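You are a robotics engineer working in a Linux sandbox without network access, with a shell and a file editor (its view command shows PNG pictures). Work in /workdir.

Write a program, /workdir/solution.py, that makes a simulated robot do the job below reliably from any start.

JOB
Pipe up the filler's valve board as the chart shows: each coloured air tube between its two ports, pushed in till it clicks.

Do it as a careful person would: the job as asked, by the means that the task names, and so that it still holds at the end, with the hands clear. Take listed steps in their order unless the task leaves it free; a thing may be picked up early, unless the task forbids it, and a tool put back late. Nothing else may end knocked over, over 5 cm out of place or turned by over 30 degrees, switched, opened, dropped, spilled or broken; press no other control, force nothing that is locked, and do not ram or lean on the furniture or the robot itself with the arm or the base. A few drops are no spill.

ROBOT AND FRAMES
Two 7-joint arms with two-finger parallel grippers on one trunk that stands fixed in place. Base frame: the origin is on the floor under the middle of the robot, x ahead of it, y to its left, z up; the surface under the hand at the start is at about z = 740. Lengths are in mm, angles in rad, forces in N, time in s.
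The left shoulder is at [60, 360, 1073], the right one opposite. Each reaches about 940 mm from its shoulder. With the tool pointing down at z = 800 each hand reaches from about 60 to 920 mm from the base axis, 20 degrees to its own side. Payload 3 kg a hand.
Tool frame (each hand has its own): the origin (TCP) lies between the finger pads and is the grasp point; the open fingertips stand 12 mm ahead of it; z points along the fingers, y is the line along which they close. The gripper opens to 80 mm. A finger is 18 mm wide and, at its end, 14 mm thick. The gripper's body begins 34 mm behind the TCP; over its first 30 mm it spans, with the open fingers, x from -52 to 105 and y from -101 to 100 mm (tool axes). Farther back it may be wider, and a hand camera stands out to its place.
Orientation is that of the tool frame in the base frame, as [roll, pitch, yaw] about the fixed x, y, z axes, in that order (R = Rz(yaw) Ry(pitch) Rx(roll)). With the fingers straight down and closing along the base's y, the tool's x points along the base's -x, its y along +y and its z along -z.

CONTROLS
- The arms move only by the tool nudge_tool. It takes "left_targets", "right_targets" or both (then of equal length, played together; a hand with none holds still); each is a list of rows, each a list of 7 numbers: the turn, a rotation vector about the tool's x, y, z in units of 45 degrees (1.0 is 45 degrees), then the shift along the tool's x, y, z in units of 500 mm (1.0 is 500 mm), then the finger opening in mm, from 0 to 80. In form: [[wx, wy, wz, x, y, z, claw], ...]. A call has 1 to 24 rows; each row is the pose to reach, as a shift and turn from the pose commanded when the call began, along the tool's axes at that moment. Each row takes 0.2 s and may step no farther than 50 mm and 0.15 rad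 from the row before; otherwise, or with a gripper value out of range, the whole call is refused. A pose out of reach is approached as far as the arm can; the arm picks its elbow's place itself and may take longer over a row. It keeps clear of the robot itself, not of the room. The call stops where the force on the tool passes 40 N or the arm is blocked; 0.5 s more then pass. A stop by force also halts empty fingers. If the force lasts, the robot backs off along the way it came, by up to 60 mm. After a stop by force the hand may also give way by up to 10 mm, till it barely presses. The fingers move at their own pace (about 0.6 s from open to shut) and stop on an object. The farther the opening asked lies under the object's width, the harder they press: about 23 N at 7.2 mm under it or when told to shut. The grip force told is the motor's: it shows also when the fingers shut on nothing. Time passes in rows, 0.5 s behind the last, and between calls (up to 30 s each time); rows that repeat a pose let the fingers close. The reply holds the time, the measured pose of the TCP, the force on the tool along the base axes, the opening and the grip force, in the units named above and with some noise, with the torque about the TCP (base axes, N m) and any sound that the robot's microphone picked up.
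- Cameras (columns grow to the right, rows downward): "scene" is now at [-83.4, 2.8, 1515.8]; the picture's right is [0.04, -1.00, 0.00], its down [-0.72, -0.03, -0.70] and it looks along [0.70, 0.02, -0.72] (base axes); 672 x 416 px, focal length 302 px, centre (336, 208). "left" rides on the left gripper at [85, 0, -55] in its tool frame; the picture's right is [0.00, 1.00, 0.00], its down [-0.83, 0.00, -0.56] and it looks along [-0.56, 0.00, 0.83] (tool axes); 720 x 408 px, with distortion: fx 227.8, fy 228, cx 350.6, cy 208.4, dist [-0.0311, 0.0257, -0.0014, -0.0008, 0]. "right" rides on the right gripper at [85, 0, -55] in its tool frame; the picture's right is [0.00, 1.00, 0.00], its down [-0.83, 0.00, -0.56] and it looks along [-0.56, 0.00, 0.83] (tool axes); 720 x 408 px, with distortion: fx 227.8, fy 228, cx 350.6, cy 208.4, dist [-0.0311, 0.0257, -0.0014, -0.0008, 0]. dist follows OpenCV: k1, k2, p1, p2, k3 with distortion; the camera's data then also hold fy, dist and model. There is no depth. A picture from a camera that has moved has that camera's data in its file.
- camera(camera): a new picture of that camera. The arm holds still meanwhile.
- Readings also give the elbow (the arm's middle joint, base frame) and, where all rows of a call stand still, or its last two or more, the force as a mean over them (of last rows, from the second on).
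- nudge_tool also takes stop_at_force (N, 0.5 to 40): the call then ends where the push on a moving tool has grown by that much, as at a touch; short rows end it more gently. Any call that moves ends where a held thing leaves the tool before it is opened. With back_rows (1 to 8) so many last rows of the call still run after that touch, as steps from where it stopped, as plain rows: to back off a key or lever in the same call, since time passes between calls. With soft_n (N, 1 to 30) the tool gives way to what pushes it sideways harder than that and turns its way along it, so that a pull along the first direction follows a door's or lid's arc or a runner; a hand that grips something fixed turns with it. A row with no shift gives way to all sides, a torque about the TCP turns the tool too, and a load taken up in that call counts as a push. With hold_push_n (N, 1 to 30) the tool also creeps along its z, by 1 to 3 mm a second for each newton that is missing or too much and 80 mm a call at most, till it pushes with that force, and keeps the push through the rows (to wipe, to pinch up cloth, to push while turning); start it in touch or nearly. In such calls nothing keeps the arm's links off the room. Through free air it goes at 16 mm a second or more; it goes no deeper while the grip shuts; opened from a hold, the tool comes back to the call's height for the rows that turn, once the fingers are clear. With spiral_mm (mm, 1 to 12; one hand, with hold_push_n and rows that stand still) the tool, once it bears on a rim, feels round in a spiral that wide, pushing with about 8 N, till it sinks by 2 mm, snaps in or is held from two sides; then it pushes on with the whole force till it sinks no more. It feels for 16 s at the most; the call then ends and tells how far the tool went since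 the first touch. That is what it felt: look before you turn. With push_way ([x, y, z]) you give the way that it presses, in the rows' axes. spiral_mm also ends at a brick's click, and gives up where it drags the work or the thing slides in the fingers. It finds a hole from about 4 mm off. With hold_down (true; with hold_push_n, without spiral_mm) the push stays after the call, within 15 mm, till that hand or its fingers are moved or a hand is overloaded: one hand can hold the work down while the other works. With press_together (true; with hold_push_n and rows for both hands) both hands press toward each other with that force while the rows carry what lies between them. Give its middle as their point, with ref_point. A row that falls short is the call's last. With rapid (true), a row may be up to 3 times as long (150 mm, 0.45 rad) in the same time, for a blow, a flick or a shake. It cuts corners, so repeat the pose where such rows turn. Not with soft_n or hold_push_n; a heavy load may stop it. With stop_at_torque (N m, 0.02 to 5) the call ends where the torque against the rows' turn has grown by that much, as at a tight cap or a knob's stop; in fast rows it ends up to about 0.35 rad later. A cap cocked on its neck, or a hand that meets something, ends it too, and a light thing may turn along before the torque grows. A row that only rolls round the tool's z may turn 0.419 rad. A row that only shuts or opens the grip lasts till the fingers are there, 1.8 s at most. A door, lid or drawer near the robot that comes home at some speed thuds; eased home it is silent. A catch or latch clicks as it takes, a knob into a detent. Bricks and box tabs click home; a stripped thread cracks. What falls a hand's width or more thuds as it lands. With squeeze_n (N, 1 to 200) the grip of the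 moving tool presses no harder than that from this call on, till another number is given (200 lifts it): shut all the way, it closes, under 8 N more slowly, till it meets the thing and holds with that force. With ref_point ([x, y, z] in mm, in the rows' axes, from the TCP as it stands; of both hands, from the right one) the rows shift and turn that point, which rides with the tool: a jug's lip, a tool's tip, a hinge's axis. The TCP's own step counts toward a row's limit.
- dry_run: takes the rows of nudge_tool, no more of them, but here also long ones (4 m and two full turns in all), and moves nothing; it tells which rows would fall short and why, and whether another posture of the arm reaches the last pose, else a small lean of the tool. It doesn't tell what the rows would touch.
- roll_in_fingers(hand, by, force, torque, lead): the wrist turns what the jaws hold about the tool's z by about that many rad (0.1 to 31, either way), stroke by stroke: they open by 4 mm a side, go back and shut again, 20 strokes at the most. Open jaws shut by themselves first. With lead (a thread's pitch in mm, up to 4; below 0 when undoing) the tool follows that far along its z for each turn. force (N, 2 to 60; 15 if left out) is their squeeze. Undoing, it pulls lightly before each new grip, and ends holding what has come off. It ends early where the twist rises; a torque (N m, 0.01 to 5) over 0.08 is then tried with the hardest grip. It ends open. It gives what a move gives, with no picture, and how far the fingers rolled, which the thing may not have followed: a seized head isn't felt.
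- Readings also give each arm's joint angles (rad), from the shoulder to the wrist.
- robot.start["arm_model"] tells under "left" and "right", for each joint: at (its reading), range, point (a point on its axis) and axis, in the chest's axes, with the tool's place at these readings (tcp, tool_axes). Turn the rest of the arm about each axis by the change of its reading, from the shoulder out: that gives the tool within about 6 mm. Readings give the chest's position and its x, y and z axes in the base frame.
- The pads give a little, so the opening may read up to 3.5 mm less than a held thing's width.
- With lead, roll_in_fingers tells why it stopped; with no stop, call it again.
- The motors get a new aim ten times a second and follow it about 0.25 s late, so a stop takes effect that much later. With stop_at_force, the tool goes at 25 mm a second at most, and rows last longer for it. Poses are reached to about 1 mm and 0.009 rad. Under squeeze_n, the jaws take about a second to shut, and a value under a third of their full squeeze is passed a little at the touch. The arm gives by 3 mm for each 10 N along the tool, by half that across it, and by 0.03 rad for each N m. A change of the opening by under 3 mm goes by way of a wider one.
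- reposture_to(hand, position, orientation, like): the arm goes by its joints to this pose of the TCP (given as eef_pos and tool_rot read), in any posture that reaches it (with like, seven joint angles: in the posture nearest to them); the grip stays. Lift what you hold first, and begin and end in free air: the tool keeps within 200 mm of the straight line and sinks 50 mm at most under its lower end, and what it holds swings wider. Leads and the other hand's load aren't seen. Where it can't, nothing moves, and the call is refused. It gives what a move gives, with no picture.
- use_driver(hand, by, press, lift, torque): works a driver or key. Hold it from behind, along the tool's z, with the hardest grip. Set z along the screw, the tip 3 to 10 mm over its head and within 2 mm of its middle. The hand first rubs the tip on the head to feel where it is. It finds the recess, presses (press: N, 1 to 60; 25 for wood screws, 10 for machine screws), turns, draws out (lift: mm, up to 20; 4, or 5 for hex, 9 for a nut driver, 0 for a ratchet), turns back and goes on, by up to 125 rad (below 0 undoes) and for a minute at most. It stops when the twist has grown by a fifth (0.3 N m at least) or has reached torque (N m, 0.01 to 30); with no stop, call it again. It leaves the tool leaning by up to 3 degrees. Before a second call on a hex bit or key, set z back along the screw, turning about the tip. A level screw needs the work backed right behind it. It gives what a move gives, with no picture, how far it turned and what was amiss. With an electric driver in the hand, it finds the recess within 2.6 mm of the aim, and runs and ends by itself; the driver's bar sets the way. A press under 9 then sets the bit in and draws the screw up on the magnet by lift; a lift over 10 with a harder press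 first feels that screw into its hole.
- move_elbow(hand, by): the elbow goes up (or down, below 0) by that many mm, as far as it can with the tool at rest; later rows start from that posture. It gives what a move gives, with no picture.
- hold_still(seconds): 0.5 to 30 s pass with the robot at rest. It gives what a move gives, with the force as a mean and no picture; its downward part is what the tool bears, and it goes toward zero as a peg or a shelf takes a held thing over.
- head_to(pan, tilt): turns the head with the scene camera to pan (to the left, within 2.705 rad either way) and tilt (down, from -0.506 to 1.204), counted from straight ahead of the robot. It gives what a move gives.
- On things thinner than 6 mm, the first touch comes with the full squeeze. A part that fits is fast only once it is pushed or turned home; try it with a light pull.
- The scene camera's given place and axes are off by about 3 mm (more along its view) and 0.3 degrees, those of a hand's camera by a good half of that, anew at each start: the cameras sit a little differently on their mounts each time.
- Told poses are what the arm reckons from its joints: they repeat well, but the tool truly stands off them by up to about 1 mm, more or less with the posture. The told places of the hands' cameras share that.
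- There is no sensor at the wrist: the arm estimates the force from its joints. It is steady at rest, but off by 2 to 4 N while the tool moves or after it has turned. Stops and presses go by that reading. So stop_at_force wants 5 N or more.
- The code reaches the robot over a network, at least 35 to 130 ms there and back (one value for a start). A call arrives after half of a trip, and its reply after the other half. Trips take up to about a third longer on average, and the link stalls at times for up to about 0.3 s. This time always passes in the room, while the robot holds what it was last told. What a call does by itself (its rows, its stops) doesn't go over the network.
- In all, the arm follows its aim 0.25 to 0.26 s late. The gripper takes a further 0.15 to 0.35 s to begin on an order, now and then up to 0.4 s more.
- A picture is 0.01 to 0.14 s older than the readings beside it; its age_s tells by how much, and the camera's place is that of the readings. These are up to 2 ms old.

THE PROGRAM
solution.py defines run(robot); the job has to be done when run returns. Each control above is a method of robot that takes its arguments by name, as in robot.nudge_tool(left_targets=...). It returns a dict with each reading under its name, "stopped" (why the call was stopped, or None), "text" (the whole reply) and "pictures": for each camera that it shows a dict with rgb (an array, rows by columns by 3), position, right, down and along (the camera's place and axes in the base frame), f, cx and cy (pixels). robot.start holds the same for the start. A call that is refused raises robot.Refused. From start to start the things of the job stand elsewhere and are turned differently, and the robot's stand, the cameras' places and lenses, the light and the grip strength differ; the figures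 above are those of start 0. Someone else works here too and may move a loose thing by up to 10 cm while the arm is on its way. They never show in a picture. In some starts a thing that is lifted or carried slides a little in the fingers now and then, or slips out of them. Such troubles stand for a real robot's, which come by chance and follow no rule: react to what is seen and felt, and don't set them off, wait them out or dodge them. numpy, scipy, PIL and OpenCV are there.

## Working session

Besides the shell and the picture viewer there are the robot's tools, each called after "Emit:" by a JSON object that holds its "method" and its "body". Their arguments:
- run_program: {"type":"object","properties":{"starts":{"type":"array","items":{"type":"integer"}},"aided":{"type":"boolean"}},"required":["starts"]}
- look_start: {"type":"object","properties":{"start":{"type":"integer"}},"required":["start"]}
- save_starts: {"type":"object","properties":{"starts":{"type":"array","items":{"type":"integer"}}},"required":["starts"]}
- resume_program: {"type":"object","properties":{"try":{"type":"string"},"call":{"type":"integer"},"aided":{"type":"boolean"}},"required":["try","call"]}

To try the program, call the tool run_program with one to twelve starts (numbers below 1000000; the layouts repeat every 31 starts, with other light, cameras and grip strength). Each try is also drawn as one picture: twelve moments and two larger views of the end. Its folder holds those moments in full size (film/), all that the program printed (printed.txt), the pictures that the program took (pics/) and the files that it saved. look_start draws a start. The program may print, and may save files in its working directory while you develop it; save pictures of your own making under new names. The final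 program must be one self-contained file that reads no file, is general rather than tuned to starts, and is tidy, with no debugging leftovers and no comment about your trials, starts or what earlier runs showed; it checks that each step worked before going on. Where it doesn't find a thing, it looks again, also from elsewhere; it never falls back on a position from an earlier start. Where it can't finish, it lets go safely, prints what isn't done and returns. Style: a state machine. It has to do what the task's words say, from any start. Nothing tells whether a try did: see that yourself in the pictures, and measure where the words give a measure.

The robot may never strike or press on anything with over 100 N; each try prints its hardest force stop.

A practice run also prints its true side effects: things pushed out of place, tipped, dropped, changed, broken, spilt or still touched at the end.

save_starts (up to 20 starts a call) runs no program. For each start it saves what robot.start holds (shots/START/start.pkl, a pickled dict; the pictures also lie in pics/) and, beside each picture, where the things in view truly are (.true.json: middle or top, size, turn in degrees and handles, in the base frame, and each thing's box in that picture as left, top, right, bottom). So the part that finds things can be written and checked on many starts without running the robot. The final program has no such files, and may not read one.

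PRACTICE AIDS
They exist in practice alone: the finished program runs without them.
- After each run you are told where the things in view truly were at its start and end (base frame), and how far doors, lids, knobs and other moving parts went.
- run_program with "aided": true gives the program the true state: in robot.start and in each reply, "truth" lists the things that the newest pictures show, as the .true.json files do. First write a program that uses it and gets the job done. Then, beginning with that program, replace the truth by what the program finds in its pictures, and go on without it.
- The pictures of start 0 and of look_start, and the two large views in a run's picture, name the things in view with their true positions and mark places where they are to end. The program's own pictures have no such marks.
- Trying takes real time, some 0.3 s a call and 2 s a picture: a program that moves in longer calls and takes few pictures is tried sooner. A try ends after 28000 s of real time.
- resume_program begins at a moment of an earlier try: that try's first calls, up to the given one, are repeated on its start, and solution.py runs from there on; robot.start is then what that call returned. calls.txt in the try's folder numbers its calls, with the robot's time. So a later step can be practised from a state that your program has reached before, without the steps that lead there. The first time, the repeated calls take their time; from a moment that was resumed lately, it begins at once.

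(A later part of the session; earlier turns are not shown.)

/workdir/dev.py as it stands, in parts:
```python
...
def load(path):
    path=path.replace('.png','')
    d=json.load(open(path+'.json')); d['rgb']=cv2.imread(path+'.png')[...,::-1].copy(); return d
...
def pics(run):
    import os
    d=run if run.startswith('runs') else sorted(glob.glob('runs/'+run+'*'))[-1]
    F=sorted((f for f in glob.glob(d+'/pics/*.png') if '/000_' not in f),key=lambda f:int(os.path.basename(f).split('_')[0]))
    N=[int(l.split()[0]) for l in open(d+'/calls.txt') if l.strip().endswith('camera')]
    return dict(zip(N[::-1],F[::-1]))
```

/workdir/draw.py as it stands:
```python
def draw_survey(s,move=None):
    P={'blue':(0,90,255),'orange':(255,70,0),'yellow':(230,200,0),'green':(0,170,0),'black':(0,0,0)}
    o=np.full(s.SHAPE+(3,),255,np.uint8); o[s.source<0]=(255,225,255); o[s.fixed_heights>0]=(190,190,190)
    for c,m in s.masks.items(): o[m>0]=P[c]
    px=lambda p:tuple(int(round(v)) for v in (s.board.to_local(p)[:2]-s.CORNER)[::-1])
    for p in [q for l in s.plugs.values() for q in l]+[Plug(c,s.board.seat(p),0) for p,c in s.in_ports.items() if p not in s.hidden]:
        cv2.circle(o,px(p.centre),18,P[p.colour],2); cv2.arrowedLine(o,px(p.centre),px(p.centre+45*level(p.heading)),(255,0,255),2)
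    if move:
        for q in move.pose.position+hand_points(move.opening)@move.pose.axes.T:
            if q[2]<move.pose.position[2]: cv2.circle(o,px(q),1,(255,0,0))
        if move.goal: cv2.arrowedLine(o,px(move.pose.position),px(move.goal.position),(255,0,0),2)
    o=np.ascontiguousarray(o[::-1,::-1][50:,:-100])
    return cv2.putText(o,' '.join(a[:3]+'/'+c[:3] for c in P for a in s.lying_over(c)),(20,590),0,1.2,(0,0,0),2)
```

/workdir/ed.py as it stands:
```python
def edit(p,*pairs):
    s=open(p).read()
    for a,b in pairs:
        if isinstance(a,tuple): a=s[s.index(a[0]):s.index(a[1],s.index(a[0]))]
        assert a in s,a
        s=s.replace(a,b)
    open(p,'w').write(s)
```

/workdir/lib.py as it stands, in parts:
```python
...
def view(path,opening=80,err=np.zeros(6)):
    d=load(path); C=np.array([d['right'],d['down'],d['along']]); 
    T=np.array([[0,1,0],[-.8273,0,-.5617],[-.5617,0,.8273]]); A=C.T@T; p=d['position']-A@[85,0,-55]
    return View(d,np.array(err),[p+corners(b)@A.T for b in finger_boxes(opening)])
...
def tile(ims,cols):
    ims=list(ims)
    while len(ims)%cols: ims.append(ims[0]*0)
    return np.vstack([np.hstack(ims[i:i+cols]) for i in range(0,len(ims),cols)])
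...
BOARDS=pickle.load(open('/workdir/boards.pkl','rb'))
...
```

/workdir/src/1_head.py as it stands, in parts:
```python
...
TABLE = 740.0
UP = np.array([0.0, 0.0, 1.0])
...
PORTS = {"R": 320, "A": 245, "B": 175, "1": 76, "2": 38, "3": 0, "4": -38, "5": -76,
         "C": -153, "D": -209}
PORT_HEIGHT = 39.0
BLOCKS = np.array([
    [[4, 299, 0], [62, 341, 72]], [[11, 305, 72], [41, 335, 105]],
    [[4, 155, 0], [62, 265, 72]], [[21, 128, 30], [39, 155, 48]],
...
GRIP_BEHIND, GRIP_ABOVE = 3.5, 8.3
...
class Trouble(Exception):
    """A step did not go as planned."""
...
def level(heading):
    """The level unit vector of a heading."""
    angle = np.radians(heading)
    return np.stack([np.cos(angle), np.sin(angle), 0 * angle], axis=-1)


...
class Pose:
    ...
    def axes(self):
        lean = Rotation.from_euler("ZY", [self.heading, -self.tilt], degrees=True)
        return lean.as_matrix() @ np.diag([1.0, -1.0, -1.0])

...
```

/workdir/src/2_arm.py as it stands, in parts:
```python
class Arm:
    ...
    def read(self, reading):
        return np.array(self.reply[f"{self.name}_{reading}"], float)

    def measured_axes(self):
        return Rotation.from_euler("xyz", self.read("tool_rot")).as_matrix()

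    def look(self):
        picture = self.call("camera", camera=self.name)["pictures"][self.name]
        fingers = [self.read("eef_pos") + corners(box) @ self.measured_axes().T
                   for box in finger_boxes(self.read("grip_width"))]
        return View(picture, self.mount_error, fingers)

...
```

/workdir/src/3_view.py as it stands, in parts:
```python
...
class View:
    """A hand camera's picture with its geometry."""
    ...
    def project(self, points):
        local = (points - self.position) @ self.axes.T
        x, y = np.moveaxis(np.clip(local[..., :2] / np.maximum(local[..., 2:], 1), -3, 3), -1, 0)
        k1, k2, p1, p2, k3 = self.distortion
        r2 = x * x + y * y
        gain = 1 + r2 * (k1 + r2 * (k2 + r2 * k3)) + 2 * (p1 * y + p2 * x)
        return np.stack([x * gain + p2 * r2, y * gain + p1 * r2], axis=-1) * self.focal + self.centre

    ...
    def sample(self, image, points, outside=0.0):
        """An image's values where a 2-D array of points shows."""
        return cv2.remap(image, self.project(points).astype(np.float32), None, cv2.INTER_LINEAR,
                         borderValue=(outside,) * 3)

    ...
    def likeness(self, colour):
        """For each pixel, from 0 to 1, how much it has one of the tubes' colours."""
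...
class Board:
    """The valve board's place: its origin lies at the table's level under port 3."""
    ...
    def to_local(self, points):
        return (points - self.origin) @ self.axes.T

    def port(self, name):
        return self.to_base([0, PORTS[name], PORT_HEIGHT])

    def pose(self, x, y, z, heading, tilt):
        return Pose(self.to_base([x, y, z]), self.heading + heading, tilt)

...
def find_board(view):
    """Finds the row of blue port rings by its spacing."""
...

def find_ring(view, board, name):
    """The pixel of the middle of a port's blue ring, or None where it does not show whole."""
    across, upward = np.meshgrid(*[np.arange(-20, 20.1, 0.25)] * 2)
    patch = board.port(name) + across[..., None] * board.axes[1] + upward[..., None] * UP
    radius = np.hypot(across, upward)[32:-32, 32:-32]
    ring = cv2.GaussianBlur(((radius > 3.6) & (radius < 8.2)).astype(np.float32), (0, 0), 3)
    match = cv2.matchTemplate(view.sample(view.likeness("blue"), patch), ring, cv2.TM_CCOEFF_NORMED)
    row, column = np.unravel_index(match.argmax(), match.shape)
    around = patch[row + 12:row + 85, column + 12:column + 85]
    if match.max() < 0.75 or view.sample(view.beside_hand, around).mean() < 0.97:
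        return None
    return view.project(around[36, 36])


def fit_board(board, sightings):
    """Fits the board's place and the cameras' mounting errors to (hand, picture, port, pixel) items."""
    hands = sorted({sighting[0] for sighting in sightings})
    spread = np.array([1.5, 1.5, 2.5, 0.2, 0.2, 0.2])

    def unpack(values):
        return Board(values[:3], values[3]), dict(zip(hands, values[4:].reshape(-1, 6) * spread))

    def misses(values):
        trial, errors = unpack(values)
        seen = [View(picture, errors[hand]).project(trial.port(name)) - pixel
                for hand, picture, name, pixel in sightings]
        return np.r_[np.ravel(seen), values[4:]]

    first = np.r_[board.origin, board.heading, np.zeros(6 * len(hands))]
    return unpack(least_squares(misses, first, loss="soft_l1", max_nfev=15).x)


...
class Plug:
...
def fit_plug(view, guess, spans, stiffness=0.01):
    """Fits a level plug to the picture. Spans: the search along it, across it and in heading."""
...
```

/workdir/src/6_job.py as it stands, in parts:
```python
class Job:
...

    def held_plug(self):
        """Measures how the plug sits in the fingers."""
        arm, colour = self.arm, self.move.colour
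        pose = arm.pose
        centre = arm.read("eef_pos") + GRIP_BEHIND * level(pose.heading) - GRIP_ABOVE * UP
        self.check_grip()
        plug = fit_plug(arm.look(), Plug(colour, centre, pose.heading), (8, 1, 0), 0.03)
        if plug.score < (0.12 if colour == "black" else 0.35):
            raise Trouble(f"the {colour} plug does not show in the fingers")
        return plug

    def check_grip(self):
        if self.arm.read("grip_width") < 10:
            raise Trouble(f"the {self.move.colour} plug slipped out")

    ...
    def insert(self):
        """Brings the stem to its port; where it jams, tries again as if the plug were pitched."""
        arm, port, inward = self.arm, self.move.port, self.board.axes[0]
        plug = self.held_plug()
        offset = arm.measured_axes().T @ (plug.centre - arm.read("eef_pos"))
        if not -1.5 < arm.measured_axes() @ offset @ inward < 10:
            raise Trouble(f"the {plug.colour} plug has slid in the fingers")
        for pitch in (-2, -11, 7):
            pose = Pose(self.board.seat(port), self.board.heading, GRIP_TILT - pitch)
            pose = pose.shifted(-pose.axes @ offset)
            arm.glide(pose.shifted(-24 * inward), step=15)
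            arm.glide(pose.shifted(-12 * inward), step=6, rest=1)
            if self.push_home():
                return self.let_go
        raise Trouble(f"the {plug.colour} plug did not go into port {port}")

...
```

```bash
cd /workdir && awk -F'[][ ]' '$2>=100 && $2<=370' runs/015_start32/log.txt | cut -c1-190 | grep -v 'stopped'; echo; awk -F'[][ ]' '$2>=315 && $2<=380' runs/015_start55/log.txt | cut -c1-190| grep -v 'stopped'; echo;  awk -F'[][ ]' '($2>=130 && $2<=200) || ($2>=400 && $2<=425) || ($2>=605 && $2<=645)' runs/015_start59/log.txt | cut -c1-190| grep -v 'stopped'
```

```text
[108 178]    spot [ 430. -239.  748.]
[109 178]   held [ 3.8  1.8 -8.3] s0.30 w14.0 err [ 0.3  1.7 -0.3] tilt 90
[112 186]    snap
[114 189]   pull True 1.1 mm 6.8 N [ 741.9 -121.1  786.3] t21 {'snap'}
[128 212] in 5 hidden  lying 22221 -> pick_up right black C [ 422. -201.  756.] h-156 t20 32  cpu 0.0
[131 214] pick_up EXC Trouble('the black plug is not where it was') [ 422. -201.  826.] h-156 t20 w 79.8
[132 216]    recover done 1
[141 230] in 5 hidden  lying 22221 -> pick_up right black C [ 421. -201.  756.] h-157 t20 32  cpu 0.0
[155 249]   held [ 3.5  1.5 -8.3] s0.28 w14.0 err [-0.1  2.1  0.4] tilt 88
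[160 262]   pull False 4.3 mm -2.8 N [ 738.4 -207.6  788.2] t21 set()
[165 273]   pull False 3.8 mm -2.0 N [ 737.8 -205.1  792.3] t31 set()
[170 287]   pull False 2.5 mm 1.0 N [ 740.1 -197.7  789.6] t10 set()
[170 287] insert EXC Trouble('the black plug did not go into port C') [ 722. -198.  790.] h1 t10 w 14.0
[175 299]    recover done 1
[185 317] in 5 hidden  lying 22211 -> pick_up right black C [ 502. -252.  756.] h-104 t20 32  cpu 0.0
[199 336]   held [ 2.2  1.8 -8.3] s0.38 w14.3 err [-1.7  2.  -1.7] tilt 80
[204 348]   pull False 4.9 mm -2.8 N [ 738.3 -207.9  789.8] t21 set()
[207 358]    snap
[209 361]   pull True 1.2 mm 7.3 N [ 740.6 -197.5  784.2] t30 {'snap'}
[223 384] in 5C hidden  lying 22220 -> shift left green None [485.  14. 754.] h83 t0 18 [410.  40. 754.] h83 t0 cpu 0.3
[247 428] in 5C hidden  lying 22220 -> pick_up right green 4 [ 423. -132.  756.] h-80 t20 32  cpu 0.2
[264 457]    spot [ 399. -266.  748.]
[265 457]   held [ 3.5  1.9 -8.3] s0.42 w14.0 err [-0.9  1.9 -0.2] tilt 91
[268 468]    snap
[270 470]   pull True 1.4 mm 9.6 N [741.1 -83.1 786.2] t21 {'snap'}
[284 494] in 5C4 hidden  lying 22210 -> pick_up right green D [ 396. -251.  756.] h-141 t20 32  cpu 0.0
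[298 513] held_plug EXC Trouble('the green plug does not show in the fingers') [ 692. -257.  829.] h0 t20 w 14.0
[298 513] insert EXC Trouble('the green plug does not show in the fingers') [ 692. -257.  829.] h0 t20 w 14.0
[303 525]    recover done 3
[314 544] in 5C4 hidden  lying 22210 -> shift right green None [ 545. -252.  754.] h-78 t0 18 [ 468. -219.  754.] h-151 t0 cpu 0.1
[338 586] in 5C4 hidden  lying 22210 -> pick_up right green D [ 408. -264.  756.] h-132 t20 32  cpu 0.0
[352 606]   held [ 5.1  1.8 -8.3] s0.50 w14.0 err [-0.1  1.9  0.3] tilt 90
[357 618]   pull False 3.9 mm -2.9 N [ 737.3 -264.1  790.1] t21 set()
[362 630]   pull False 4.3 mm -3.0 N [ 736.7 -258.7  791.6] t30 set()
[365 638]    snap
[367 641]   pull True 1.0 mm 9.1 N [ 742.  -253.3  787.9] t12 {'snap'}

[326 540]   held [ 1.8  0.7 -8.3] s0.79 w13.8 err [-4.8  1.1 -2. ] tilt 80
[331 564]   pull False 0.2 mm 2.4 N [734.8 -45.3 786.5] t22 set()
[336 587]   pull False 0.8 mm 1.9 N [734.8 -59.3 789.8] t30 set()
[341 603]   pull False 4.8 mm -1.1 N [735.2 -45.3 791. ] t12 set()
[341 603] insert EXC Trouble('the orange plug did not go into port 3') [717. -45. 791.] h1 t12 w 13.8
[346 614]    recover done 5
[356 632] in 5C4DA hidden  lying 12100 -> pick_up right orange 3 [576. -78. 756.] h-62 t20 32  cpu 0.0
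[368 649]   held [ 3.9 -0.1 -8.3] s0.81 w13.8 err [-2.4  0.4  0.3] tilt 90
[371 656]    snap
[373 658]   pull True 1.4 mm 10.3 N [739.4 -44.5 787.4] t21 {'snap'}

[130 212]    spot [ 407. -151.  748.]
[131 212]   held [ 3.8 -0.4 -8.3] s0.35 w13.6 err [ 1.1 -0.3  0.5] tilt 90
[134 219]    snap
[136 221]   pull True 0.7 mm 10.2 N [ 742.6 -120.5  787.1] t21 {'snap'}
[150 244] in 5 hidden  lying 22221 -> pick_up right black C [ 412. -173.  756.] h-166 t20 32  cpu 0.0
[164 263]   held [ 2.8 -0.4 -8.3] s0.43 w13.6 err [-1.1  0.  -1.5] tilt 81
[169 287]   pull False 0.1 mm 9.3 N [ 737.7 -197.1  786.2] t22 set()
[174 311]   pull False 2.6 mm 4.4 N [ 742.6 -213.9  791. ] t30 set()
[179 326]   pull False 4.4 mm 3.9 N [ 738.5 -196.9  790.5] t10 set()
[179 326] insert EXC Trouble('the black plug did not go into port C') [ 721. -197.  790.] h1 t10 w 13.6
[184 338]    recover done 1
[194 356] in 5 hidden  lying 22221 -> shift right black None [ 541. -176.  754.] h-95 t0 18 [ 502. -141.  754.] h-185 t0 cpu 0.1
[412 708]   held [ 1.5 -0.5 -8.3] s0.41 w13.9 err [-2.1 -0.4 -2.8] tilt 79
[417 724]   pull False 4.3 mm 2.4 N [ 737.8 -196.8  787.7] t20 set()
[420 731]    snap
[422 733]   pull True 1.1 mm 12.7 N [ 740.8 -196.6  783.7] t30 {'snap'}
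[609 1037] in 54CD2B1R hidden  lying 20000 -> pick_up right orange 3 [ 451. -121.  756.] h-98 t20 32  cpu 0.2
[625 1065]    spot [383. 208. 748.]
[626 1065]   held [ 3.1  0.1 -8.3] s0.79 w13.6 err [-1.6  0.2 -1.7] tilt 96
[631 1076]   pull False 3.9 mm 2.3 N [737.3 -45.1 792.7] t22 set()
[636 1085]   pull False 4.3 mm 4.0 N [737.2 -44.9 789.1] t31 set()
[639 1091]    snap
[641 1094]   pull True 1.1 mm 11.6 N [741.6 -44.6 786.3] t12 {'snap'}
```

```bash
cd /workdir && cat m.py; grep -h 'held \[' runs/01[0-5]*/log.txt | sed 's/[][]/ /g' | awk '{print $5, $11}' | python3 -c "
import sys,numpy as np
a=np.array([l.split() for l in sys.stdin if len(l.split())==2],float); print(len(a),'meas sd',a[:,0].std(),'err sd',a[:,1].std(),'true sd',(a[:,0]-a[:,1]).std(),np.abs(a[:,0]-a[:,1]).max())"; grep measure_ports runs/015*/log.txt | cut -c1-260; sed -n '326,342p' runs/015_start55/calls.txt | cut -c1-400
```

```text
import sys,cv2,glob,numpy as np
import os; os.path.exists("v/a.png") and os.remove("v/a.png")
d=sys.argv[1]
if not d.startswith('runs'): d=sorted(glob.glob('runs/'+d+'*'))[-1]
cols=int(sys.argv[2]); sc=float(sys.argv[3]); crop=None
a=sys.argv[4:]
if a[0].startswith('c'): crop=list(map(int,a[0][1:].split(','))); a=a[1:]
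ims=[]
for x in a:
    f=__import__('dev').pics(d)[int(x)] if x.isdigit() else glob.glob(d+'/'+x)[0]
    im=cv2.imread(f)
    if crop: im=im[crop[1]:crop[3],crop[0]:crop[2]]
    im=cv2.resize(im,None,fx=sc,fy=sc,interpolation=cv2.INTER_CUBIC if sc>1 else cv2.INTER_AREA)
    if ims: im=cv2.resize(im,ims[0].shape[1::-1])
    cv2.putText(im,x,(3,14),0,.5,(0,0,255),1); ims.append(im)
while len(ims)%cols: ims.append(ims[0]*0)
cv2.imwrite('v/a.png',np.vstack([np.hstack(ims[i:i+cols]) for i in range(0,len(ims),cols)]))
226 meas sd 0.6208070253107878 err sd 0.8013890019007326 true sd 0.6092804672393637 1.9
runs/015_start32/log.txt:[28 41] measure_ports Board(origin=([758.9, -47.4, 741.9]), heading=np.float64(0.11962749173284137)) [([ 0.9, -1.2,  4.2, -0.1, -0.1,  0. ]), ([-0.9,  1.2, -4.2,  0.1,  0.1,  0. ])]
runs/015_start38/log.txt:[28 39] measure_ports Board(origin=([758. , -44.9, 739.4]), heading=np.float64(0.019733020794991684)) [([ 1.4, -1.5,  2.1, -0.1, -0.1, -0. ]), ([ 1.5,  1.5, -2.2,  0.1, -0. , -0.1])]
runs/015_start51/log.txt:[28 41] measure_ports Board(origin=([759.6, -44.5, 739.8]), heading=np.float64(0.09751880612385369)) [([ 0.9,  0.3,  1.5,  0.1, -0. , -0. ]), ([ 0.9,  1.4,  0.5, -0. , -0.1,  0.1])]
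runs/015_start53/log.txt:[29 39] measure_ports Board(origin=([ 760.2, -144.5,  736.1]), heading=np.float64(0.02126831350572224)) [([-1.6,  0.2,  0.1, -0. , -0. ,  0. ]), ([ 2. , -0.1, -0.1, -0. , -0. ,  0. ])]
runs/015_start55/log.txt:[28 41] measure_ports Board(origin=([760.3, -44.7, 741.4]), heading=np.float64(0.1249915812993274)) [([-0.3, -0.1,  2. , -0. ,  0. , -0. ]), ([ 0.3,  0.1, -2. ,  0. , -0. ,  0. ])]
runs/015_start59/log.txt:[28 39] measure_ports Board(origin=([759.2, -44.9, 740.2]), heading=np.float64(0.14214992163800264)) [([-0. ,  1.2,  1.1,  0. , -0.2,  0.1]), ([ 0.3,  0.1,  0.4,  0. ,  0.1, -0.1])]
326 540.2 s camera
327 541.6 s nudge_tool
328 543.0 s nudge_tool
329 560.2 s nudge_tool
330 561.8 s nudge_tool
331 563.8 s nudge_tool
332 564.9 s nudge_tool
333 566.2 s nudge_tool
334 583.2 s nudge_tool
335 584.9 s nudge_tool
336 586.9 s nudge_tool
337 588.1 s nudge_tool
338 589.5 s nudge_tool
339 599.0 s nudge_tool
340 600.6 s nudge_tool
341 602.6 s nudge_tool
342 607.9 s nudge_tool
```

```bash
cd /workdir && cat lib.py; cat > t11.py <<'E'
from lib import *
import re
for d in sorted(sum([glob.glob('runs/'+a+'*') for a in sys.argv[1:]],[])):
    if not os.path.exists(d+'/state.pkl'): continue
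    st=pickle.load(open(d+'/state.pkl','rb')); B=Board(*st['board'])
    n=int([l for l in open(d+'/log.txt') if 'measure_ports' in l][0][1:].split()[0])
    P=dev.pics(d); ks=[k for k in sorted(P) if 0<k<=n]
    B0=find_board(View(load(P[ks[0]]),np.zeros(6)))
    out=[]
    for k in ks[1:]:
        v=View(load(P[k]),np.zeros(6))
        out.append('%d:%d/%d'%(k,sum(find_ring(v,B0,p) is not None for p in PORTS if abs(PORTS[p]-B0.to_local(v.position)[1])<150),sum(find_ring(v,B,p) is not None for p in PORTS if abs(PORTS[p]-B.to_local(v.position)[1])<150)))
    print(d[5:],(B0.origin-B.origin).round(),B0.heading,' '.join(out))
E
```

```text
import glob,pickle,types,json,sys,os
from dev import *
exec(''.join(open(f).read() for f in sorted(glob.glob('/workdir/src/*.py'))))
def fake(i=0):
    return types.SimpleNamespace(start=pickle.load(open(f'/workdir/shots/{i}/start.pkl','rb')))
def view(path,opening=80,err=np.zeros(6)):
    d=load(path); C=np.array([d['right'],d['down'],d['along']]); 
    T=np.array([[0,1,0],[-.8273,0,-.5617],[-.5617,0,.8273]]); A=C.T@T; p=d['position']-A@[85,0,-55]
    return View(d,np.array(err),[p+corners(b)@A.T for b in finger_boxes(opening)])
PAL={'blue':(0,90,255),'orange':(255,70,0),'yellow':(230,200,0),'green':(0,170,0),'black':(0,0,0)}
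def paint(maps):
    o=np.full(next(iter(maps.values())).shape+(3,),255.)
    for c,m in maps.items(): o=o*(1-m[...,None])+m[...,None]*np.array(PAL[c])
    return o.astype(np.uint8)
exec(open('/workdir/draw.py').read())
def true_plugs(s):
    out={}
    for f in glob.glob(f'/workdir/shots/{s}/pics/*.true.json'):
        for t in json.load(open(f))['things']:
            if t['name'].endswith(' plug'): out[tuple(t['centre'])]=t
    return list(out.values())
def crop_plug(v,p,img=None,size=110):
    c=v.project(p.centre); r=max(12,38*v.focal[0]/((p.centre-v.position)@v.axes[2])); k=size/2/r
    M=np.array([[k,0,size/2-k*c[0]],[0,k,size/2-k*c[1]]])
    a=cv2.warpAffine(v.rgb,M,(size,size),flags=cv2.INTER_CUBIC)
    b=cv2.warpAffine(np.dstack([np.uint8(255-255*v.likeness(p.colour))]*3),M,(size,size),flags=cv2.INTER_LINEAR)
    ax=level(p.heading)[None]
    pts,w=sleeve_probes(v,p.centre[None],ax)
    for q,ww in zip(v.project(pts)[0],w):
        cv2.circle(b,tuple(np.round(M@[*q,1]).astype(int).tolist()),0,(0,255,0) if ww>0 else (255,0,0))
    return a,b
def tile(ims,cols):
    ims=list(ims)
    while len(ims)%cols: ims.append(ims[0]*0)
    return np.vstack([np.hstack(ims[i:i+cols]) for i in range(0,len(ims),cols)])
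CHART={'blue':['R','1'],'orange':['A','3'],'yellow':['B','2'],'green':['4','D'],'black':['5','C']}
BOARDS=pickle.load(open('/workdir/boards.pkl','rb'))
def start_survey(i):
    b=BOARDS[i][0]; b=Board(np.array([b[0],b[1],740.]),0)
    return Survey(b,[view(f'/workdir/shots/{i}/pics/000_{h}') for h in('left','right')],{})
os.path.exists('/workdir/v/a.png') and os.remove('/workdir/v/a.png')

def run_survey(run,call,n=4):
    P=pics(run); d=os.path.dirname(os.path.dirname(next(iter(P.values())))); st=pickle.load(open(d+'/state.pkl','rb'))
    K=sorted(k for k in P if k<=call)[-n:]
    import re
    inp=[m[2] for m in re.finditer(r'\[(\d+) \d+\] in (\w*) ',open(d+'/log.txt').read()) if int(m[1])<=call][-1]
    return Survey(Board(*st['board']),[view(P[k],err=st['err']['right' in P[k]]) for k in K],{p:c for c in CHART for p in CHART[c] if p in inp})
```

```bash
cd /workdir && sed -i 's/dev.pics/pics/; s/View(load(P\[k\]),np.zeros(6))/view(P[k])/' t11.py && python3 t11.py 010 011 012 015
```

```text
010_start31 [-4.  0.  1.] 0.5 6:3/3 8:6/6 12:0/4 14:0/2 20:4/4 22:6/6 26:5/5 28:4/4
010_start34 [ 0. -3.  0.] 0.0 6:3/3 8:6/6 12:2/2 14:0/1 20:4/4 22:6/6 26:3/3 28:2/2
010_start52 [ 1. -2.  1.] 0.0 6:3/3 8:6/6 12:0/2 14:0/1 20:4/4 22:6/6 26:2/3 28:1/2
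010_start56 [-2. -1.  1.] 0.5 6:3/3 8:6/6 12:5/4 14:2/2 20:5/4 22:6/6 26:5/5 28:4/4
010_start60 [-4. -1.  1.] 0.5 6:3/3 8:6/6 12:0/6 14:0/3 20:5/4 22:6/6 26:5/5 28:4/4
010_start61 [-3. -1.  2.] 0.0 6:3/3 8:6/6 12:0/6 14:0/3 20:5/4 22:6/6 26:5/4 28:5/3
011_start13 [0. 1. 1.] 0.5 6:3/3 8:6/6 12:0/0 14:0/0 20:5/5 22:6/6 26:0/0 28:0/0
011_start27 [ 1. -2. -1.] 0.0 6:3/3 8:6/6 12:1/2 14:0/1 20:4/4 22:6/6 26:5/5 28:4/4
011_start31 [-4.  0.  1.] 0.5 6:3/3 8:6/6 12:0/4 14:0/3 20:4/4 22:6/6 26:5/5 28:4/4
011_start61 [-3. -1.  2.] 0.0 6:3/3 8:6/6 12:0/6 14:0/3 20:5/5 22:6/6 26:5/4 28:5/3
012_start36 [-4.  0.  2.] 0.0 6:3/3 8:6/6 12:0/4 14:2/3 20:4/5 22:6/6 26:0/5 28:0/4
012_start40 [-2. -1.  2.] 0.0 6:3/3 8:6/6 12:3/2 14:2/2 20:4/4 22:6/6 26:5/5 28:3/3
012_start46 [ 1. -1. -0.] 0.0 6:3/3 8:6/6 12:0/0 14:0/0 21:4/4 23:6/6 27:0/0 29:0/0
012_start59 [-2. -2. -0.] 0.5 6:3/3 8:6/6 12:5/5 14:1/2 20:5/4 22:6/6 26:5/5 28:4/2
012_start62 [-2. -0.  2.] 0.0 6:3/3 8:6/6 12:4/2 14:2/1 20:5/5 22:6/6 26:5/5 28:4/4
012_start87 [ 0. -2. -1.] 0.5 6:3/3 8:6/6 12:4/4 14:2/2 20:4/4 22:6/6 26:4/4 28:2/2
015_start32 [ 5. -3. -2.] 0.0 6:3/3 8:6/6 12:0/1 14:0/1 20:5/4 22:6/6 26:0/1 28:0/1
015_start38 [ 2. -3.  1.] 0.0 6:3/3 8:6/6 12:0/2 14:0/1 20:5/4 22:6/6 26:2/4 28:1/3
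015_start51 [-2. -1.  0.] 0.0 6:3/3 8:6/6 12:5/4 14:3/2 20:4/4 22:6/6 26:5/5 28:4/4
015_start53 [-6.  4.  4.] 0.0 6:3/3 8:6/5 12:5/5 14:2/3 21:3/5 23:6/6 27:0/5 29:0/5
015_start55 [ 2. -1. -1.] 0.0 6:3/3 8:6/6 12:0/0 14:0/0 20:5/5 22:6/6 26:0/0 28:0/0
015_start59 [-2. -2. -0.] 0.0 6:3/3 8:6/6 12:4/5 14:3/2 20:5/4 22:6/6 26:5/5 28:4/3
```

```bash
cd /workdir && cat > t12.py <<'E'
from lib import *
rows=[]
for d,k in [('runs/015_start32',26),('runs/015_start55',26),('runs/012_start46',27),('runs/015_start53',27),('runs/015_start59',26),('runs/015_start32',22)]:
    st=pickle.load(open(d+'/state.pkl','rb')); B=Board(*st['board']); v=view(pics(d)[k]); out=[]
    for name in ['3','4','5','1']:
        across, upward = np.meshgrid(*[np.arange(-20, 20.1, 0.25)] * 2)
        patch = B.port(name) + across[..., None] * B.axes[1] + upward[..., None] * UP
        radius = np.hypot(across, upward)[32:-32, 32:-32]
        ring = cv2.GaussianBlur(((radius > 3.6) & (radius < 8.2)).astype(np.float32), (0, 0), 3)
        L=v.sample(v.likeness("blue"), patch)
        match = cv2.matchTemplate(L, ring, cv2.TM_CCOEFF_NORMED)
        row, column = np.unravel_index(match.argmax(), match.shape)
        around = patch[row + 12:row + 85, column + 12:column + 85]
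        out.append('%.2f %.2f'%(match.max(),v.sample(v.beside_hand, around).mean()))
        rows+= [v.sample(v.rgb,patch)[::-1], np.uint8(np.dstack([L*255,L*255,255-v.sample(v.beside_hand,patch)*255*(1-L)]))[::-1]]
    print(d,out)
cv2.imwrite('v/a.png',tile(rows,8)[...,::-1])
E
python3 t12.py
```

```text
runs/015_start32 ['0.75 1.00', '0.74 1.00', '0.74 1.00', '0.74 1.00']
runs/015_start55 ['0.72 1.00', '0.72 1.00', '0.70 1.00', '0.70 1.00']
runs/012_start46 ['0.18 1.00', '0.18 1.00', '0.16 1.00', '0.13 1.00']
runs/015_start53 ['0.82 1.00', '0.83 1.00', '0.80 1.00', '0.80 1.00']
runs/015_start59 ['0.79 1.00', '0.79 1.00', '0.78 1.00', '0.77 1.00']
runs/015_start32 ['0.91 1.00', '0.92 1.00', '0.93 1.00', '0.91 1.00']
```

View /workdir/v/a.png

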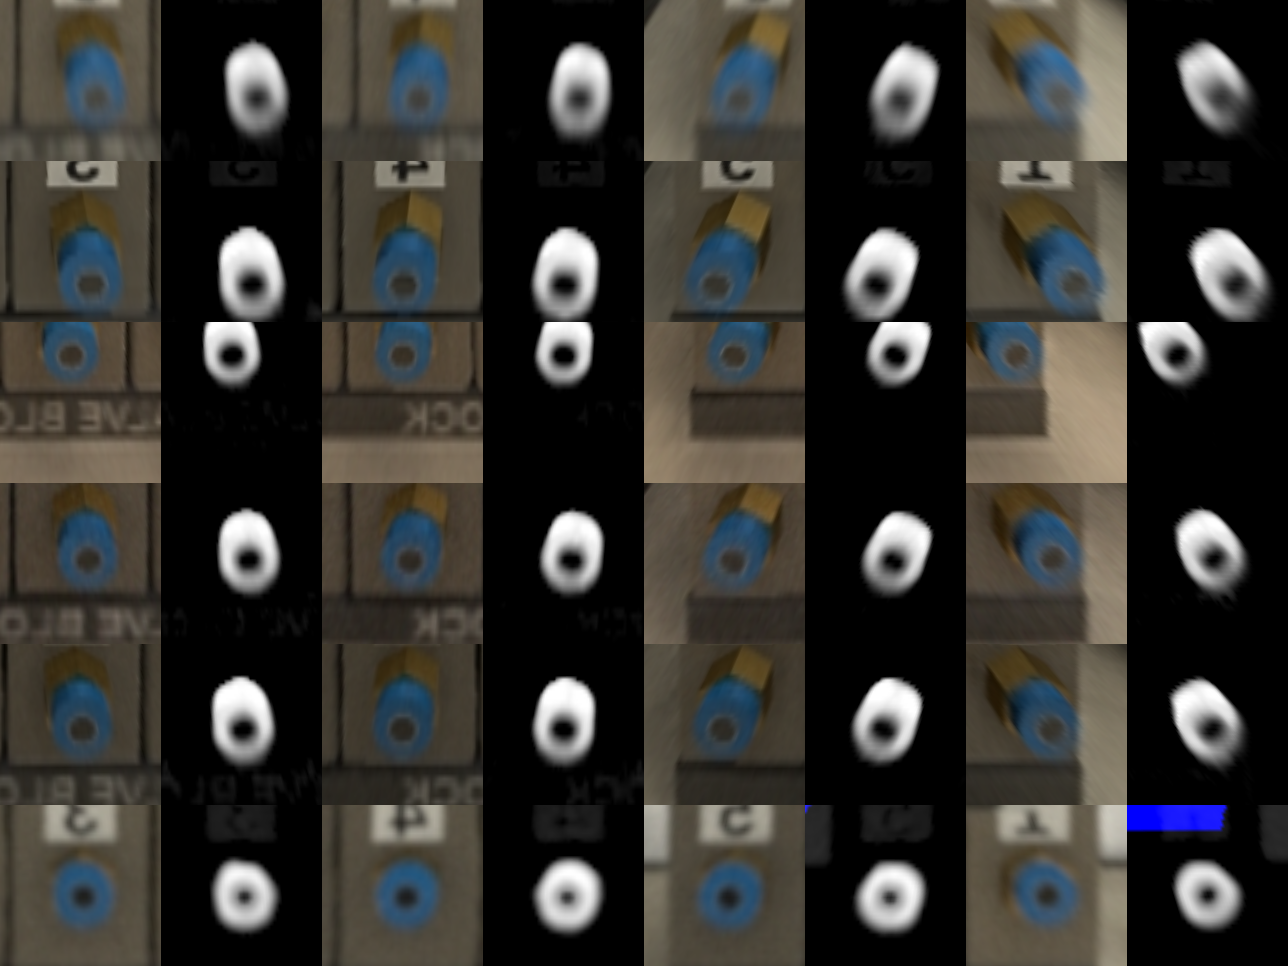

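```bash
cd /workdir && python3 - <<'E'
from ed import edit
edit('src/3_view.py',(('def find_ring(','def fit_board('),'''def find_ring(view, board, name):
    """The pixel of the middle of a port's blue ring, or None where it does not show whole."""
    face = np.dstack(np.meshgrid(np.arange(-26, 26.1, 0.25), np.arange(-36, 36.1, 0.25)))
    patch = board.port(name) + face @ board.axes[1:]
    ray = board.axes @ (view.position - board.port(name))
    middle = face[80:-80, 40:-40]
    wall = np.min([np.linalg.norm(middle + depth * ray[1:] / ray[0], axis=-1)
                   for depth in np.linspace(0, RING_DEPTH, 6)], axis=0)
    ring = np.float32((wall < RING_RADIUS) & (np.linalg.norm(middle, axis=-1) > BORE_RADIUS))
    match = cv2.matchTemplate(view.sample(view.likeness("blue"), patch),
                              cv2.GaussianBlur(ring, (0, 0), 4), cv2.TM_CCOEFF_NORMED)
    row, column = np.unravel_index(match.argmax(), match.shape)
    around = patch[row + 28:row + 101, column + 28:column + 101]
    if match.max() < 0.75 or view.sample(view.beside_hand, around).mean() < 0.97:
        return None
    return view.project(around[36, 36])


'''))
edit('src/1_head.py',('PORT_HEIGHT = 39.0\n','PORT_HEIGHT = 39.0\nRING_RADIUS, RING_DEPTH, BORE_RADIUS = 8.0, 2.7, 3.3\n'))
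E
grep -n "def fit_board" -B3 src/3_view.py
cat > t11.py <<'E'
from lib import *
import re
np.set_printoptions(precision=1,suppress=True,linewidth=200)
E=[]
for d in sorted(sum([glob.glob('runs/'+a+'*') for a in sys.argv[1:]],[])):
    if not os.path.exists(d+'/state.pkl'): continue
    st=pickle.load(open(d+'/state.pkl','rb')); B=Board(*st['board'])
    n=int([l for l in open(d+'/log.txt') if 'measure_ports' in l][0][1:].split()[0])
    P=pics(d); ks=[k for k in sorted(P) if 0<k<=n]
    B0=find_board(view(P[ks[0]]))
    out=[];S=[]
    for k in ks[1:]:
        v=view(P[k]); h='right' if 'right' in P[k] else 'left'
        r=[(h,v.picture,p,find_ring(v,B0,p)) for p in PORTS if abs(PORTS[p]-B0.to_local(v.position)[1])<150]
        r=[x for x in r if x[3] is not None]; S+=r; out.append(str(len(r)))
    B1,err=fit_board(B0,S); T=np.array([*BOARDS[int(d.split('start')[1])%31][0][:2],740])
    res=np.array([View(pic,err[h]).project(B1.port(p))-px for h,pic,p,px in S])
    E.append(np.r_[B.origin-T,B1.origin-T])
    print(d[5:],''.join(out),B.origin-T,B1.origin-T,'%.2f'%B1.heading,err['left'][:3],err['right'][:3],'rms %.2f max %.1f'%(res.std(),abs(res).max()))
print(np.mean(E,0),np.std(E,0))
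E
python3 t11.py 010 011 012 015
```

```text
163-    return view.project(around[36, 36])
164-
165-
166:def fit_board(board, sightings):
010_start31 36634664 [ 3.6  1.1 -1.3] [ 2.   1.1 -1. ] 0.16 [0.2 0.5 5.5] [ 0.6  0.6 -0.9] rms 0.42 max 1.6
010_start34 36634664 [-0.4 -0.9 -0.4] [-1.6 -0.9 -0.7] 0.15 [ 1.1 -1.2  1. ] [-0.9  0.6 -2. ] rms 0.55 max 1.6
010_start52 36634664 [-1.3  3.4 -0.6] [-2.4  3.3 -0.6] 0.02 [ 1.4 -0.8  3.2] [ 1.3  1.  -2.6] rms 0.34 max 1.4
010_start56 36635664 [ 4.3  1.1 -0.7] [ 3.   1.1 -0.8] 0.08 [0.1 0.6 1. ] [-0.3  0.4  0.6] rms 0.46 max 1.3
010_start60 36635664 [-2.   0.  -1.5] [-3.1 -0.4 -1.4] 0.08 [0.  1.5 2. ] [-0.5 -0.2 -0.2] rms 0.52 max 1.6
010_start61 36635665 [ 1.3 -0.6 -2.1] [ 0.3 -1.2 -1.7] -0.07 [0.4 1.5 2.2] [ 1.  -0.1 -0.1] rms 0.70 max 2.4
011_start13 36635664 [-1.3  0.2 -0.9] [-4.3  0.8 -0.5] -0.02 [ 0.4 -1.   0.4] [ 1.9 -0.2 -3.3] rms 0.38 max 1.5
011_start27 36634665 [-0.4  0.1  1. ] [-2.2 -0.2  1.5] 0.19 [0.8 0.  3.3] [ 0.1  2.1 -0.3] rms 0.89 max 2.6
011_start31 36634664 [ 3.7  1.1 -1.3] [ 2.1  1.2 -1.2] 0.18 [0.2 0.7 5.7] [ 0.7  0.5 -0.6] rms 0.45 max 1.5
011_start61 36635665 [ 1.4 -0.6 -2.2] [ 0.4 -1.2 -1.9] -0.09 [0.2 1.5 2.2] [ 0.9 -0.1 -0.1] rms 0.72 max 2.1
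012_start36 36634664 [ 4.7 -0.3 -1.9] [ 3.5  0.3 -1.7] 0.22 [-0.1  0.5  1.7] [-0.4  1.3  0.7] rms 0.73 max 2.5
012_start40 36634664 [ 0.9  1.3 -1.6] [-0.3  1.2 -1.6] -0.01 [ 0.6  0.1 -0.4] [0.9 0.8 2.1] rms 0.31 max 0.9
012_start46 36634665 [-3.2  1.5  0. ] [-1.5  1.8  0. ] 0.03 [1.1 1.2 1.6] [-1.   1.9  2.9] rms 0.39 max 1.7
012_start59 36635665 [-0.3  0.2  0.4] [-1.5  0.1  0.2] 0.24 [0.1 0.9 1.4] [-0.   0.2  0.3] rms 0.58 max 1.7
012_start62 36635664 [ 2.9  2.1 -1.7] [ 1.6  2.1 -1.7] 0.09 [-0.6 -0.6 -0.4] [-0.2  1.6  1.5] rms 0.51 max 1.3
012_start87 36634665 [3.5 1.6 0.9] [2.5 1.5 0.3] 0.16 [0.9 0.6 0.4] [ 0.4 -0.1  0.3] rms 0.79 max 2.4
015_start32 36525652 [ 1.9 -2.2  1.9] [ 1.3 -0.3  1.4] 0.04 [ 0.8 -1.5  6.2] [ 1.7  1.9 -4.4] rms 0.89 max 3.6
015_start38 36635664 [-1.  -1.6 -0.6] [-1.8 -1.8 -1.1] -0.05 [ 1.1 -0.7  3. ] [ 1.5  1.1 -1.9] rms 0.47 max 1.6
015_start51 36634664 [-0.4  1.6 -0.2] [-1.8  1.6 -0. ] 0.08 [0.9 0.3 1.2] [1.  1.4 0.6] rms 0.49 max 1.6
015_start53 36634664 [ 3.1  1.7 -3.9] [ 2.3  2.  -3.8] 0.13 [-1.8 -0.5  0.1] [1.6 0.4 0.1] rms 0.49 max 2.1
015_start55 36635664 [3.4 0.1 1.4] [0.9 0.3 1.7] 0.11 [-0.9 -0.6  0.9] [ 1.2 -0.2 -3.4] rms 0.45 max 1.7
015_start59 36635664 [-0.3  0.1  0.2] [-1.6  0.2  0.2] 0.17 [-0.   0.9  1.3] [0.2 0.3 0.2] rms 0.54 max 1.5
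[ 1.1  0.5 -0.7 -0.1  0.6 -0.7] [2.2 1.3 1.3 2.1 1.2 1.3]
```

```bash
cd /workdir && sed -i 's/T=np.array(\[\*BOARDS\[int(d.split(.start.)\[1\])%31\]\[0\]\[:2\],740\])/T=np.round((B1.origin-[9,5,40])\/50)*50+[9,5,40]/' t11.py && python3 t11.py 010 011 012 015 | cut -c1-70
```

```text
010_start31 36634664 [ 1.1 -0.2 -1.3] [-0.5 -0.2 -1. ] 0.16 [0.2 0.5 5
010_start34 36634664 [ 0.6  0.1 -0.4] [-0.5  0.1 -0.7] 0.15 [ 1.1 -1.2
010_start52 36634664 [ 0.3  0.8 -0.6] [-0.8  0.7 -0.6] 0.02 [ 1.4 -0.8
010_start56 36635664 [ 0.5  0.1 -0.7] [-0.8  0.1 -0.8] 0.08 [0.1 0.6 1
010_start60 36635664 [ 0.3  0.8 -1.5] [-0.8  0.4 -1.4] 0.08 [0.  1.5 2
010_start61 36635665 [-0.1  1.1 -2.1] [-1.2  0.5 -1.7] -0.07 [0.4 1.5 
011_start13 36635664 [ 2.6 -0.  -0.9] [-0.4  0.5 -0.5] -0.02 [ 0.4 -1.
011_start27 36634665 [0.3 0.4 1. ] [-1.5  0.1  1.5] 0.19 [0.8 0.  3.3]
011_start31 36634664 [ 1.3 -0.2 -1.3] [-0.3 -0.2 -1.2] 0.18 [0.2 0.7 5
011_start61 36635665 [-0.1  1.1 -2.2] [-1.1  0.5 -1.9] -0.09 [0.2 1.5 
012_start36 36634664 [ 0.7 -0.1 -1.9] [-0.5  0.5 -1.7] 0.22 [-0.1  0.5
012_start40 36634664 [ 0.6  0.5 -1.6] [-0.6  0.4 -1.6] -0.01 [ 0.6  0.
012_start46 36634665 [-2.6  0.6  0. ] [-0.9  0.9  0. ] 0.03 [1.1 1.2 1
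012_start59 36635665 [0.2 0.2 0.4] [-1.   0.1  0.2] 0.24 [0.1 0.9 1.4]
012_start62 36635664 [ 0.5  0.8 -1.7] [-0.8  0.8 -1.7] 0.09 [-0.6 -0.6
012_start87 36634665 [-0.3  0.6  0.9] [-1.3  0.6  0.3] 0.16 [0.9 0.6 0
015_start32 36525652 [-0.1 -2.4  1.9] [-0.6 -0.5  1.4] 0.04 [ 0.8 -1.5
015_start38 36635664 [-1.   0.1 -0.6] [-1.8 -0.1 -1.1] -0.05 [ 1.1 -0.
015_start51 36634664 [ 0.6  0.5 -0.2] [-0.7  0.4 -0. ] 0.08 [0.9 0.3 1
015_start53 36634664 [ 1.2  0.5 -3.9] [ 0.4  0.8 -3.8] 0.13 [-1.8 -0.5
015_start55 36635664 [1.3 0.3 1.4] [-1.1  0.5  1.7] 0.11 [-0.9 -0.6  0
015_start59 36635664 [0.2 0.1 0.2] [-1.1  0.2  0.2] 0.17 [-0.   0.9  1
[ 0.4  0.3 -0.7 -0.8  0.3 -0.7] [1.  0.7 1.3 0.4 0.3 1.3]
```

```bash
cd /workdir && for s in 015_start53 015_start55 015_start32 012_start36; do echo $s $(grep 'pull True' runs/$s/log.txt | sed 's/.*N \[//; s/\]//; s/{.*//' | awk '{printf "%s/%s ", $3,$4}'); done
```

```text
015_start53 784.5/t21 785.2/t21 785.5/t21 785.2/t21 785.8/t21 784.7/t20 784.5/t20 785.6/t21 784.5/t21 785.6/t21
015_start55 786.8/t21 786.7/t21 786.8/t20 786.6/t21 786./t21 787.4/t21 785.9/t20 786.6/t20 786.6/t21 786.6/t21
015_start32 786.3/t21 784.2/t30 786.2/t21 787.9/t12 787./t20 787./t21 785.4/t21 784.8/t21 786.9/t20 786.9/t20
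012_start36 785.7/t21 785.5/t21 786.6/t19 786.4/t21 787.5/t21 785.7/t21 786.1/t21 786./t21 785.3/t21 786.6/t20
```

```bash
cd /workdir && python3 - <<'E'
from ed import edit
edit('src/1_head.py',('PORT_HEIGHT = 39.0\n','PORT_HEIGHT = 38.2\n'))
edit('src/3_view.py',('return np.r_[np.ravel(seen), values[4:]]','return np.r_[np.ravel(seen), values[4:], 2 * (trial.origin[2] - TABLE)]'))
edit('src/6_job.py',(('    def held_plug(self):','    def check_grip(self):'),'''    def held_offset(self):
        """Measures where the plug sits along the fingers; tells its place in tool axes."""
        arm, colour = self.arm, self.move.colour
        along = level(arm.pose.heading)
        usual = GRIP_BEHIND * along - GRIP_ABOVE * UP
        self.check_grip()
        guess = Plug(colour, arm.read("eef_pos") + usual, arm.pose.heading)
        plug = fit_plug(arm.look(), guess, (8, 2, 0), 0.03)
        if plug.score < (0.12 if colour == "black" else 0.25):
            raise Trouble(f"the {colour} plug does not show in the fingers")
        slid = (plug.centre - guess.centre) @ along
        if not -5 < slid < 6.5:
            raise Trouble(f"the {colour} plug has slid in the fingers")
        return arm.measured_axes().T @ (usual + slid * along)

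'''),
('''        plug = self.held_plug()
        offset = arm.measured_axes().T @ (plug.centre - arm.read("eef_pos"))
        if not -1.5 < arm.measured_axes() @ offset @ inward < 10:
            raise Trouble(f"the {plug.colour} plug has slid in the fingers")
''','''        offset = self.held_offset()
'''),('f"the {plug.colour} plug did not go into port {port}"','f"the {self.move.colour} plug did not go into port {port}"'))
E
python3 t11.py 010 011 012 015 | tail -8 | cut -c1-130
grep -h -A1 'held \[' runs/01[0-5]*/log.txt | grep -v '^--' | paste - - | sed 's/.*tilt \([0-9]*\).*\] *\(snap\|pull\|nudge\).*/\1 \2/' | cut -c1-20 | sort -n | uniq -c
```

```text
012_start87 36634665 [-0.3  0.6  0.9] [-0.9  0.6  0.1] 0.15 [0.8 0.2 1.3] [ 0.4 -0.5  1.3] rms 0.80 max 2.6
015_start32 36425642 [-0.1 -2.4  1.9] [ 0.2 -0.4  0.1] 0.02 [ 0.4 -2.4  8. ] [ 2.   0.6 -2.3] rms 0.82 max 3.0
015_start38 36535664 [-1.   0.1 -0.6] [-1.9 -0.1 -0. ] -0.05 [ 1.  -0.7  2.7] [ 1.5  1.4 -2.3] rms 0.55 max 2.7
015_start51 36635664 [ 0.6  0.5 -0.2] [-0.4  0.4  0.1] 0.08 [ 0.8 -0.   1.8] [0.9 1.  1.3] rms 0.49 max 1.3
015_start53 36634664 [ 1.2  0.5 -3.9] [-0.6  0.7 -0.3] 0.12 [-1.7  0.9 -2.7] [ 1.8  1.7 -2.5] rms 0.38 max 0.9
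015_start55 36535653 [1.3 0.3 1.4] [-0.2  0.5  0.2] 0.10 [-0.8 -1.3  2.9] [ 1.1 -1.2 -1.2] rms 0.42 max 1.2
015_start59 36635664 [0.2 0.1 0.2] [-0.7  0.2  0.1] 0.16 [-0.   0.6  2.2] [ 0.2 -0.1  1.2] rms 0.55 max 1.6
[ 0.4  0.3 -0.7 -0.7  0.3 -0. ] [1.  0.7 1.3 0.5 0.3 0.1]
      1 70 nudge
      1 78 pull
      1 79 nudge
      1 80 nudge
      2 80 pull
      1 81 nudge
      2 81 pull
      3 82 nudge
      1 82 pull
      2 82 snap
      1 83 snap
      2 84 snap
      1 85 snap
      6 86 snap
      5 87 snap
      1 88 nudge
      7 88 snap
      1 89 nudge
     14 89 snap
      2 90 nudge
     99 90 snap
     21 91 snap
     11 92 snap
     14 93 snap
      7 94 snap
      2 95 snap
      1 96 nudge
      2 96 snap
      1 97 snap
      2 98 snap
      1 99 snap
      1 100 nudge
      1 101 nudge
      1 102 nudge
      2 103 nudge
      1 103 snap
      2 104 nudge
      1 105 nudge
      1 107 pull
```

```bash
cd /workdir && cat > t12.py <<'E'
import lib
from lib import *
old=cv2.matchTemplate; S=[]
def mt(*a):
    m=old(*a); S.append(m.max()); return m
cv2.matchTemplate=mt
V=[]
for d in ['runs/015_start32','runs/015_start55','runs/015_start38','runs/012_start87','runs/015_start51','runs/011_start27']:
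    P=pics(d); ks=[k for k in sorted(P) if 0<k<=28]; V.append((find_board(view(P[ks[0]])),[view(P[k]) for k in (12,26)]))
for dep,rad,bore in [(2.7,8,3.3),(2,8,3.3),(3.5,8,3.3),(4.2,8,3.3),(2.7,7.3,3.3),(3.5,7.3,3.3),(3.5,7.3,3.8),(3.5,6.8,3.3)]:
    lib.RING_DEPTH,lib.RING_RADIUS,lib.BORE_RADIUS=dep,rad,bore; o=[]
    for B,vs in V:
        S.clear(); n=sum(find_ring(v,B,p) is not None for v in vs for p in '12345'); o.append('%d %.2f/%.2f'%(n,min(S),np.mean(S)))
    print(dep,rad,bore,o)
E
python3 t12.py
```

```text
2.7 8 3.3 ['7 0.56/0.85', '8 0.68/0.91', '10 0.94/0.96', '10 0.92/0.95', '10 0.89/0.91', '10 0.92/0.95']
2 8 3.3 ['7 0.61/0.84', '10 0.75/0.90', '10 0.94/0.95', '10 0.93/0.96', '10 0.92/0.94', '10 0.93/0.95']
3.5 8 3.3 ['7 0.50/0.84', '8 0.58/0.89', '10 0.90/0.94', '10 0.85/0.91', '10 0.82/0.86', '10 0.88/0.92']
4.2 8 3.3 ['7 0.48/0.82', '8 0.54/0.85', '10 0.85/0.90', '10 0.81/0.86', '10 0.77/0.80', '10 0.83/0.87']
2.7 7.3 3.3 ['7 0.58/0.83', '8 0.70/0.89', '10 0.95/0.96', '10 0.95/0.97', '10 0.94/0.96', '10 0.94/0.97']
3.5 7.3 3.3 ['7 0.52/0.84', '8 0.60/0.88', '10 0.93/0.96', '10 0.91/0.95', '10 0.88/0.92', '10 0.92/0.95']
3.5 7.3 3.8 ['7 0.49/0.83', '8 0.58/0.88', '10 0.93/0.96', '10 0.91/0.95', '10 0.88/0.92', '10 0.92/0.95']
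3.5 6.8 3.3 ['7 0.54/0.82', '8 0.61/0.86', '10 0.93/0.95', '10 0.93/0.96', '10 0.91/0.95', '10 0.92/0.96']
```

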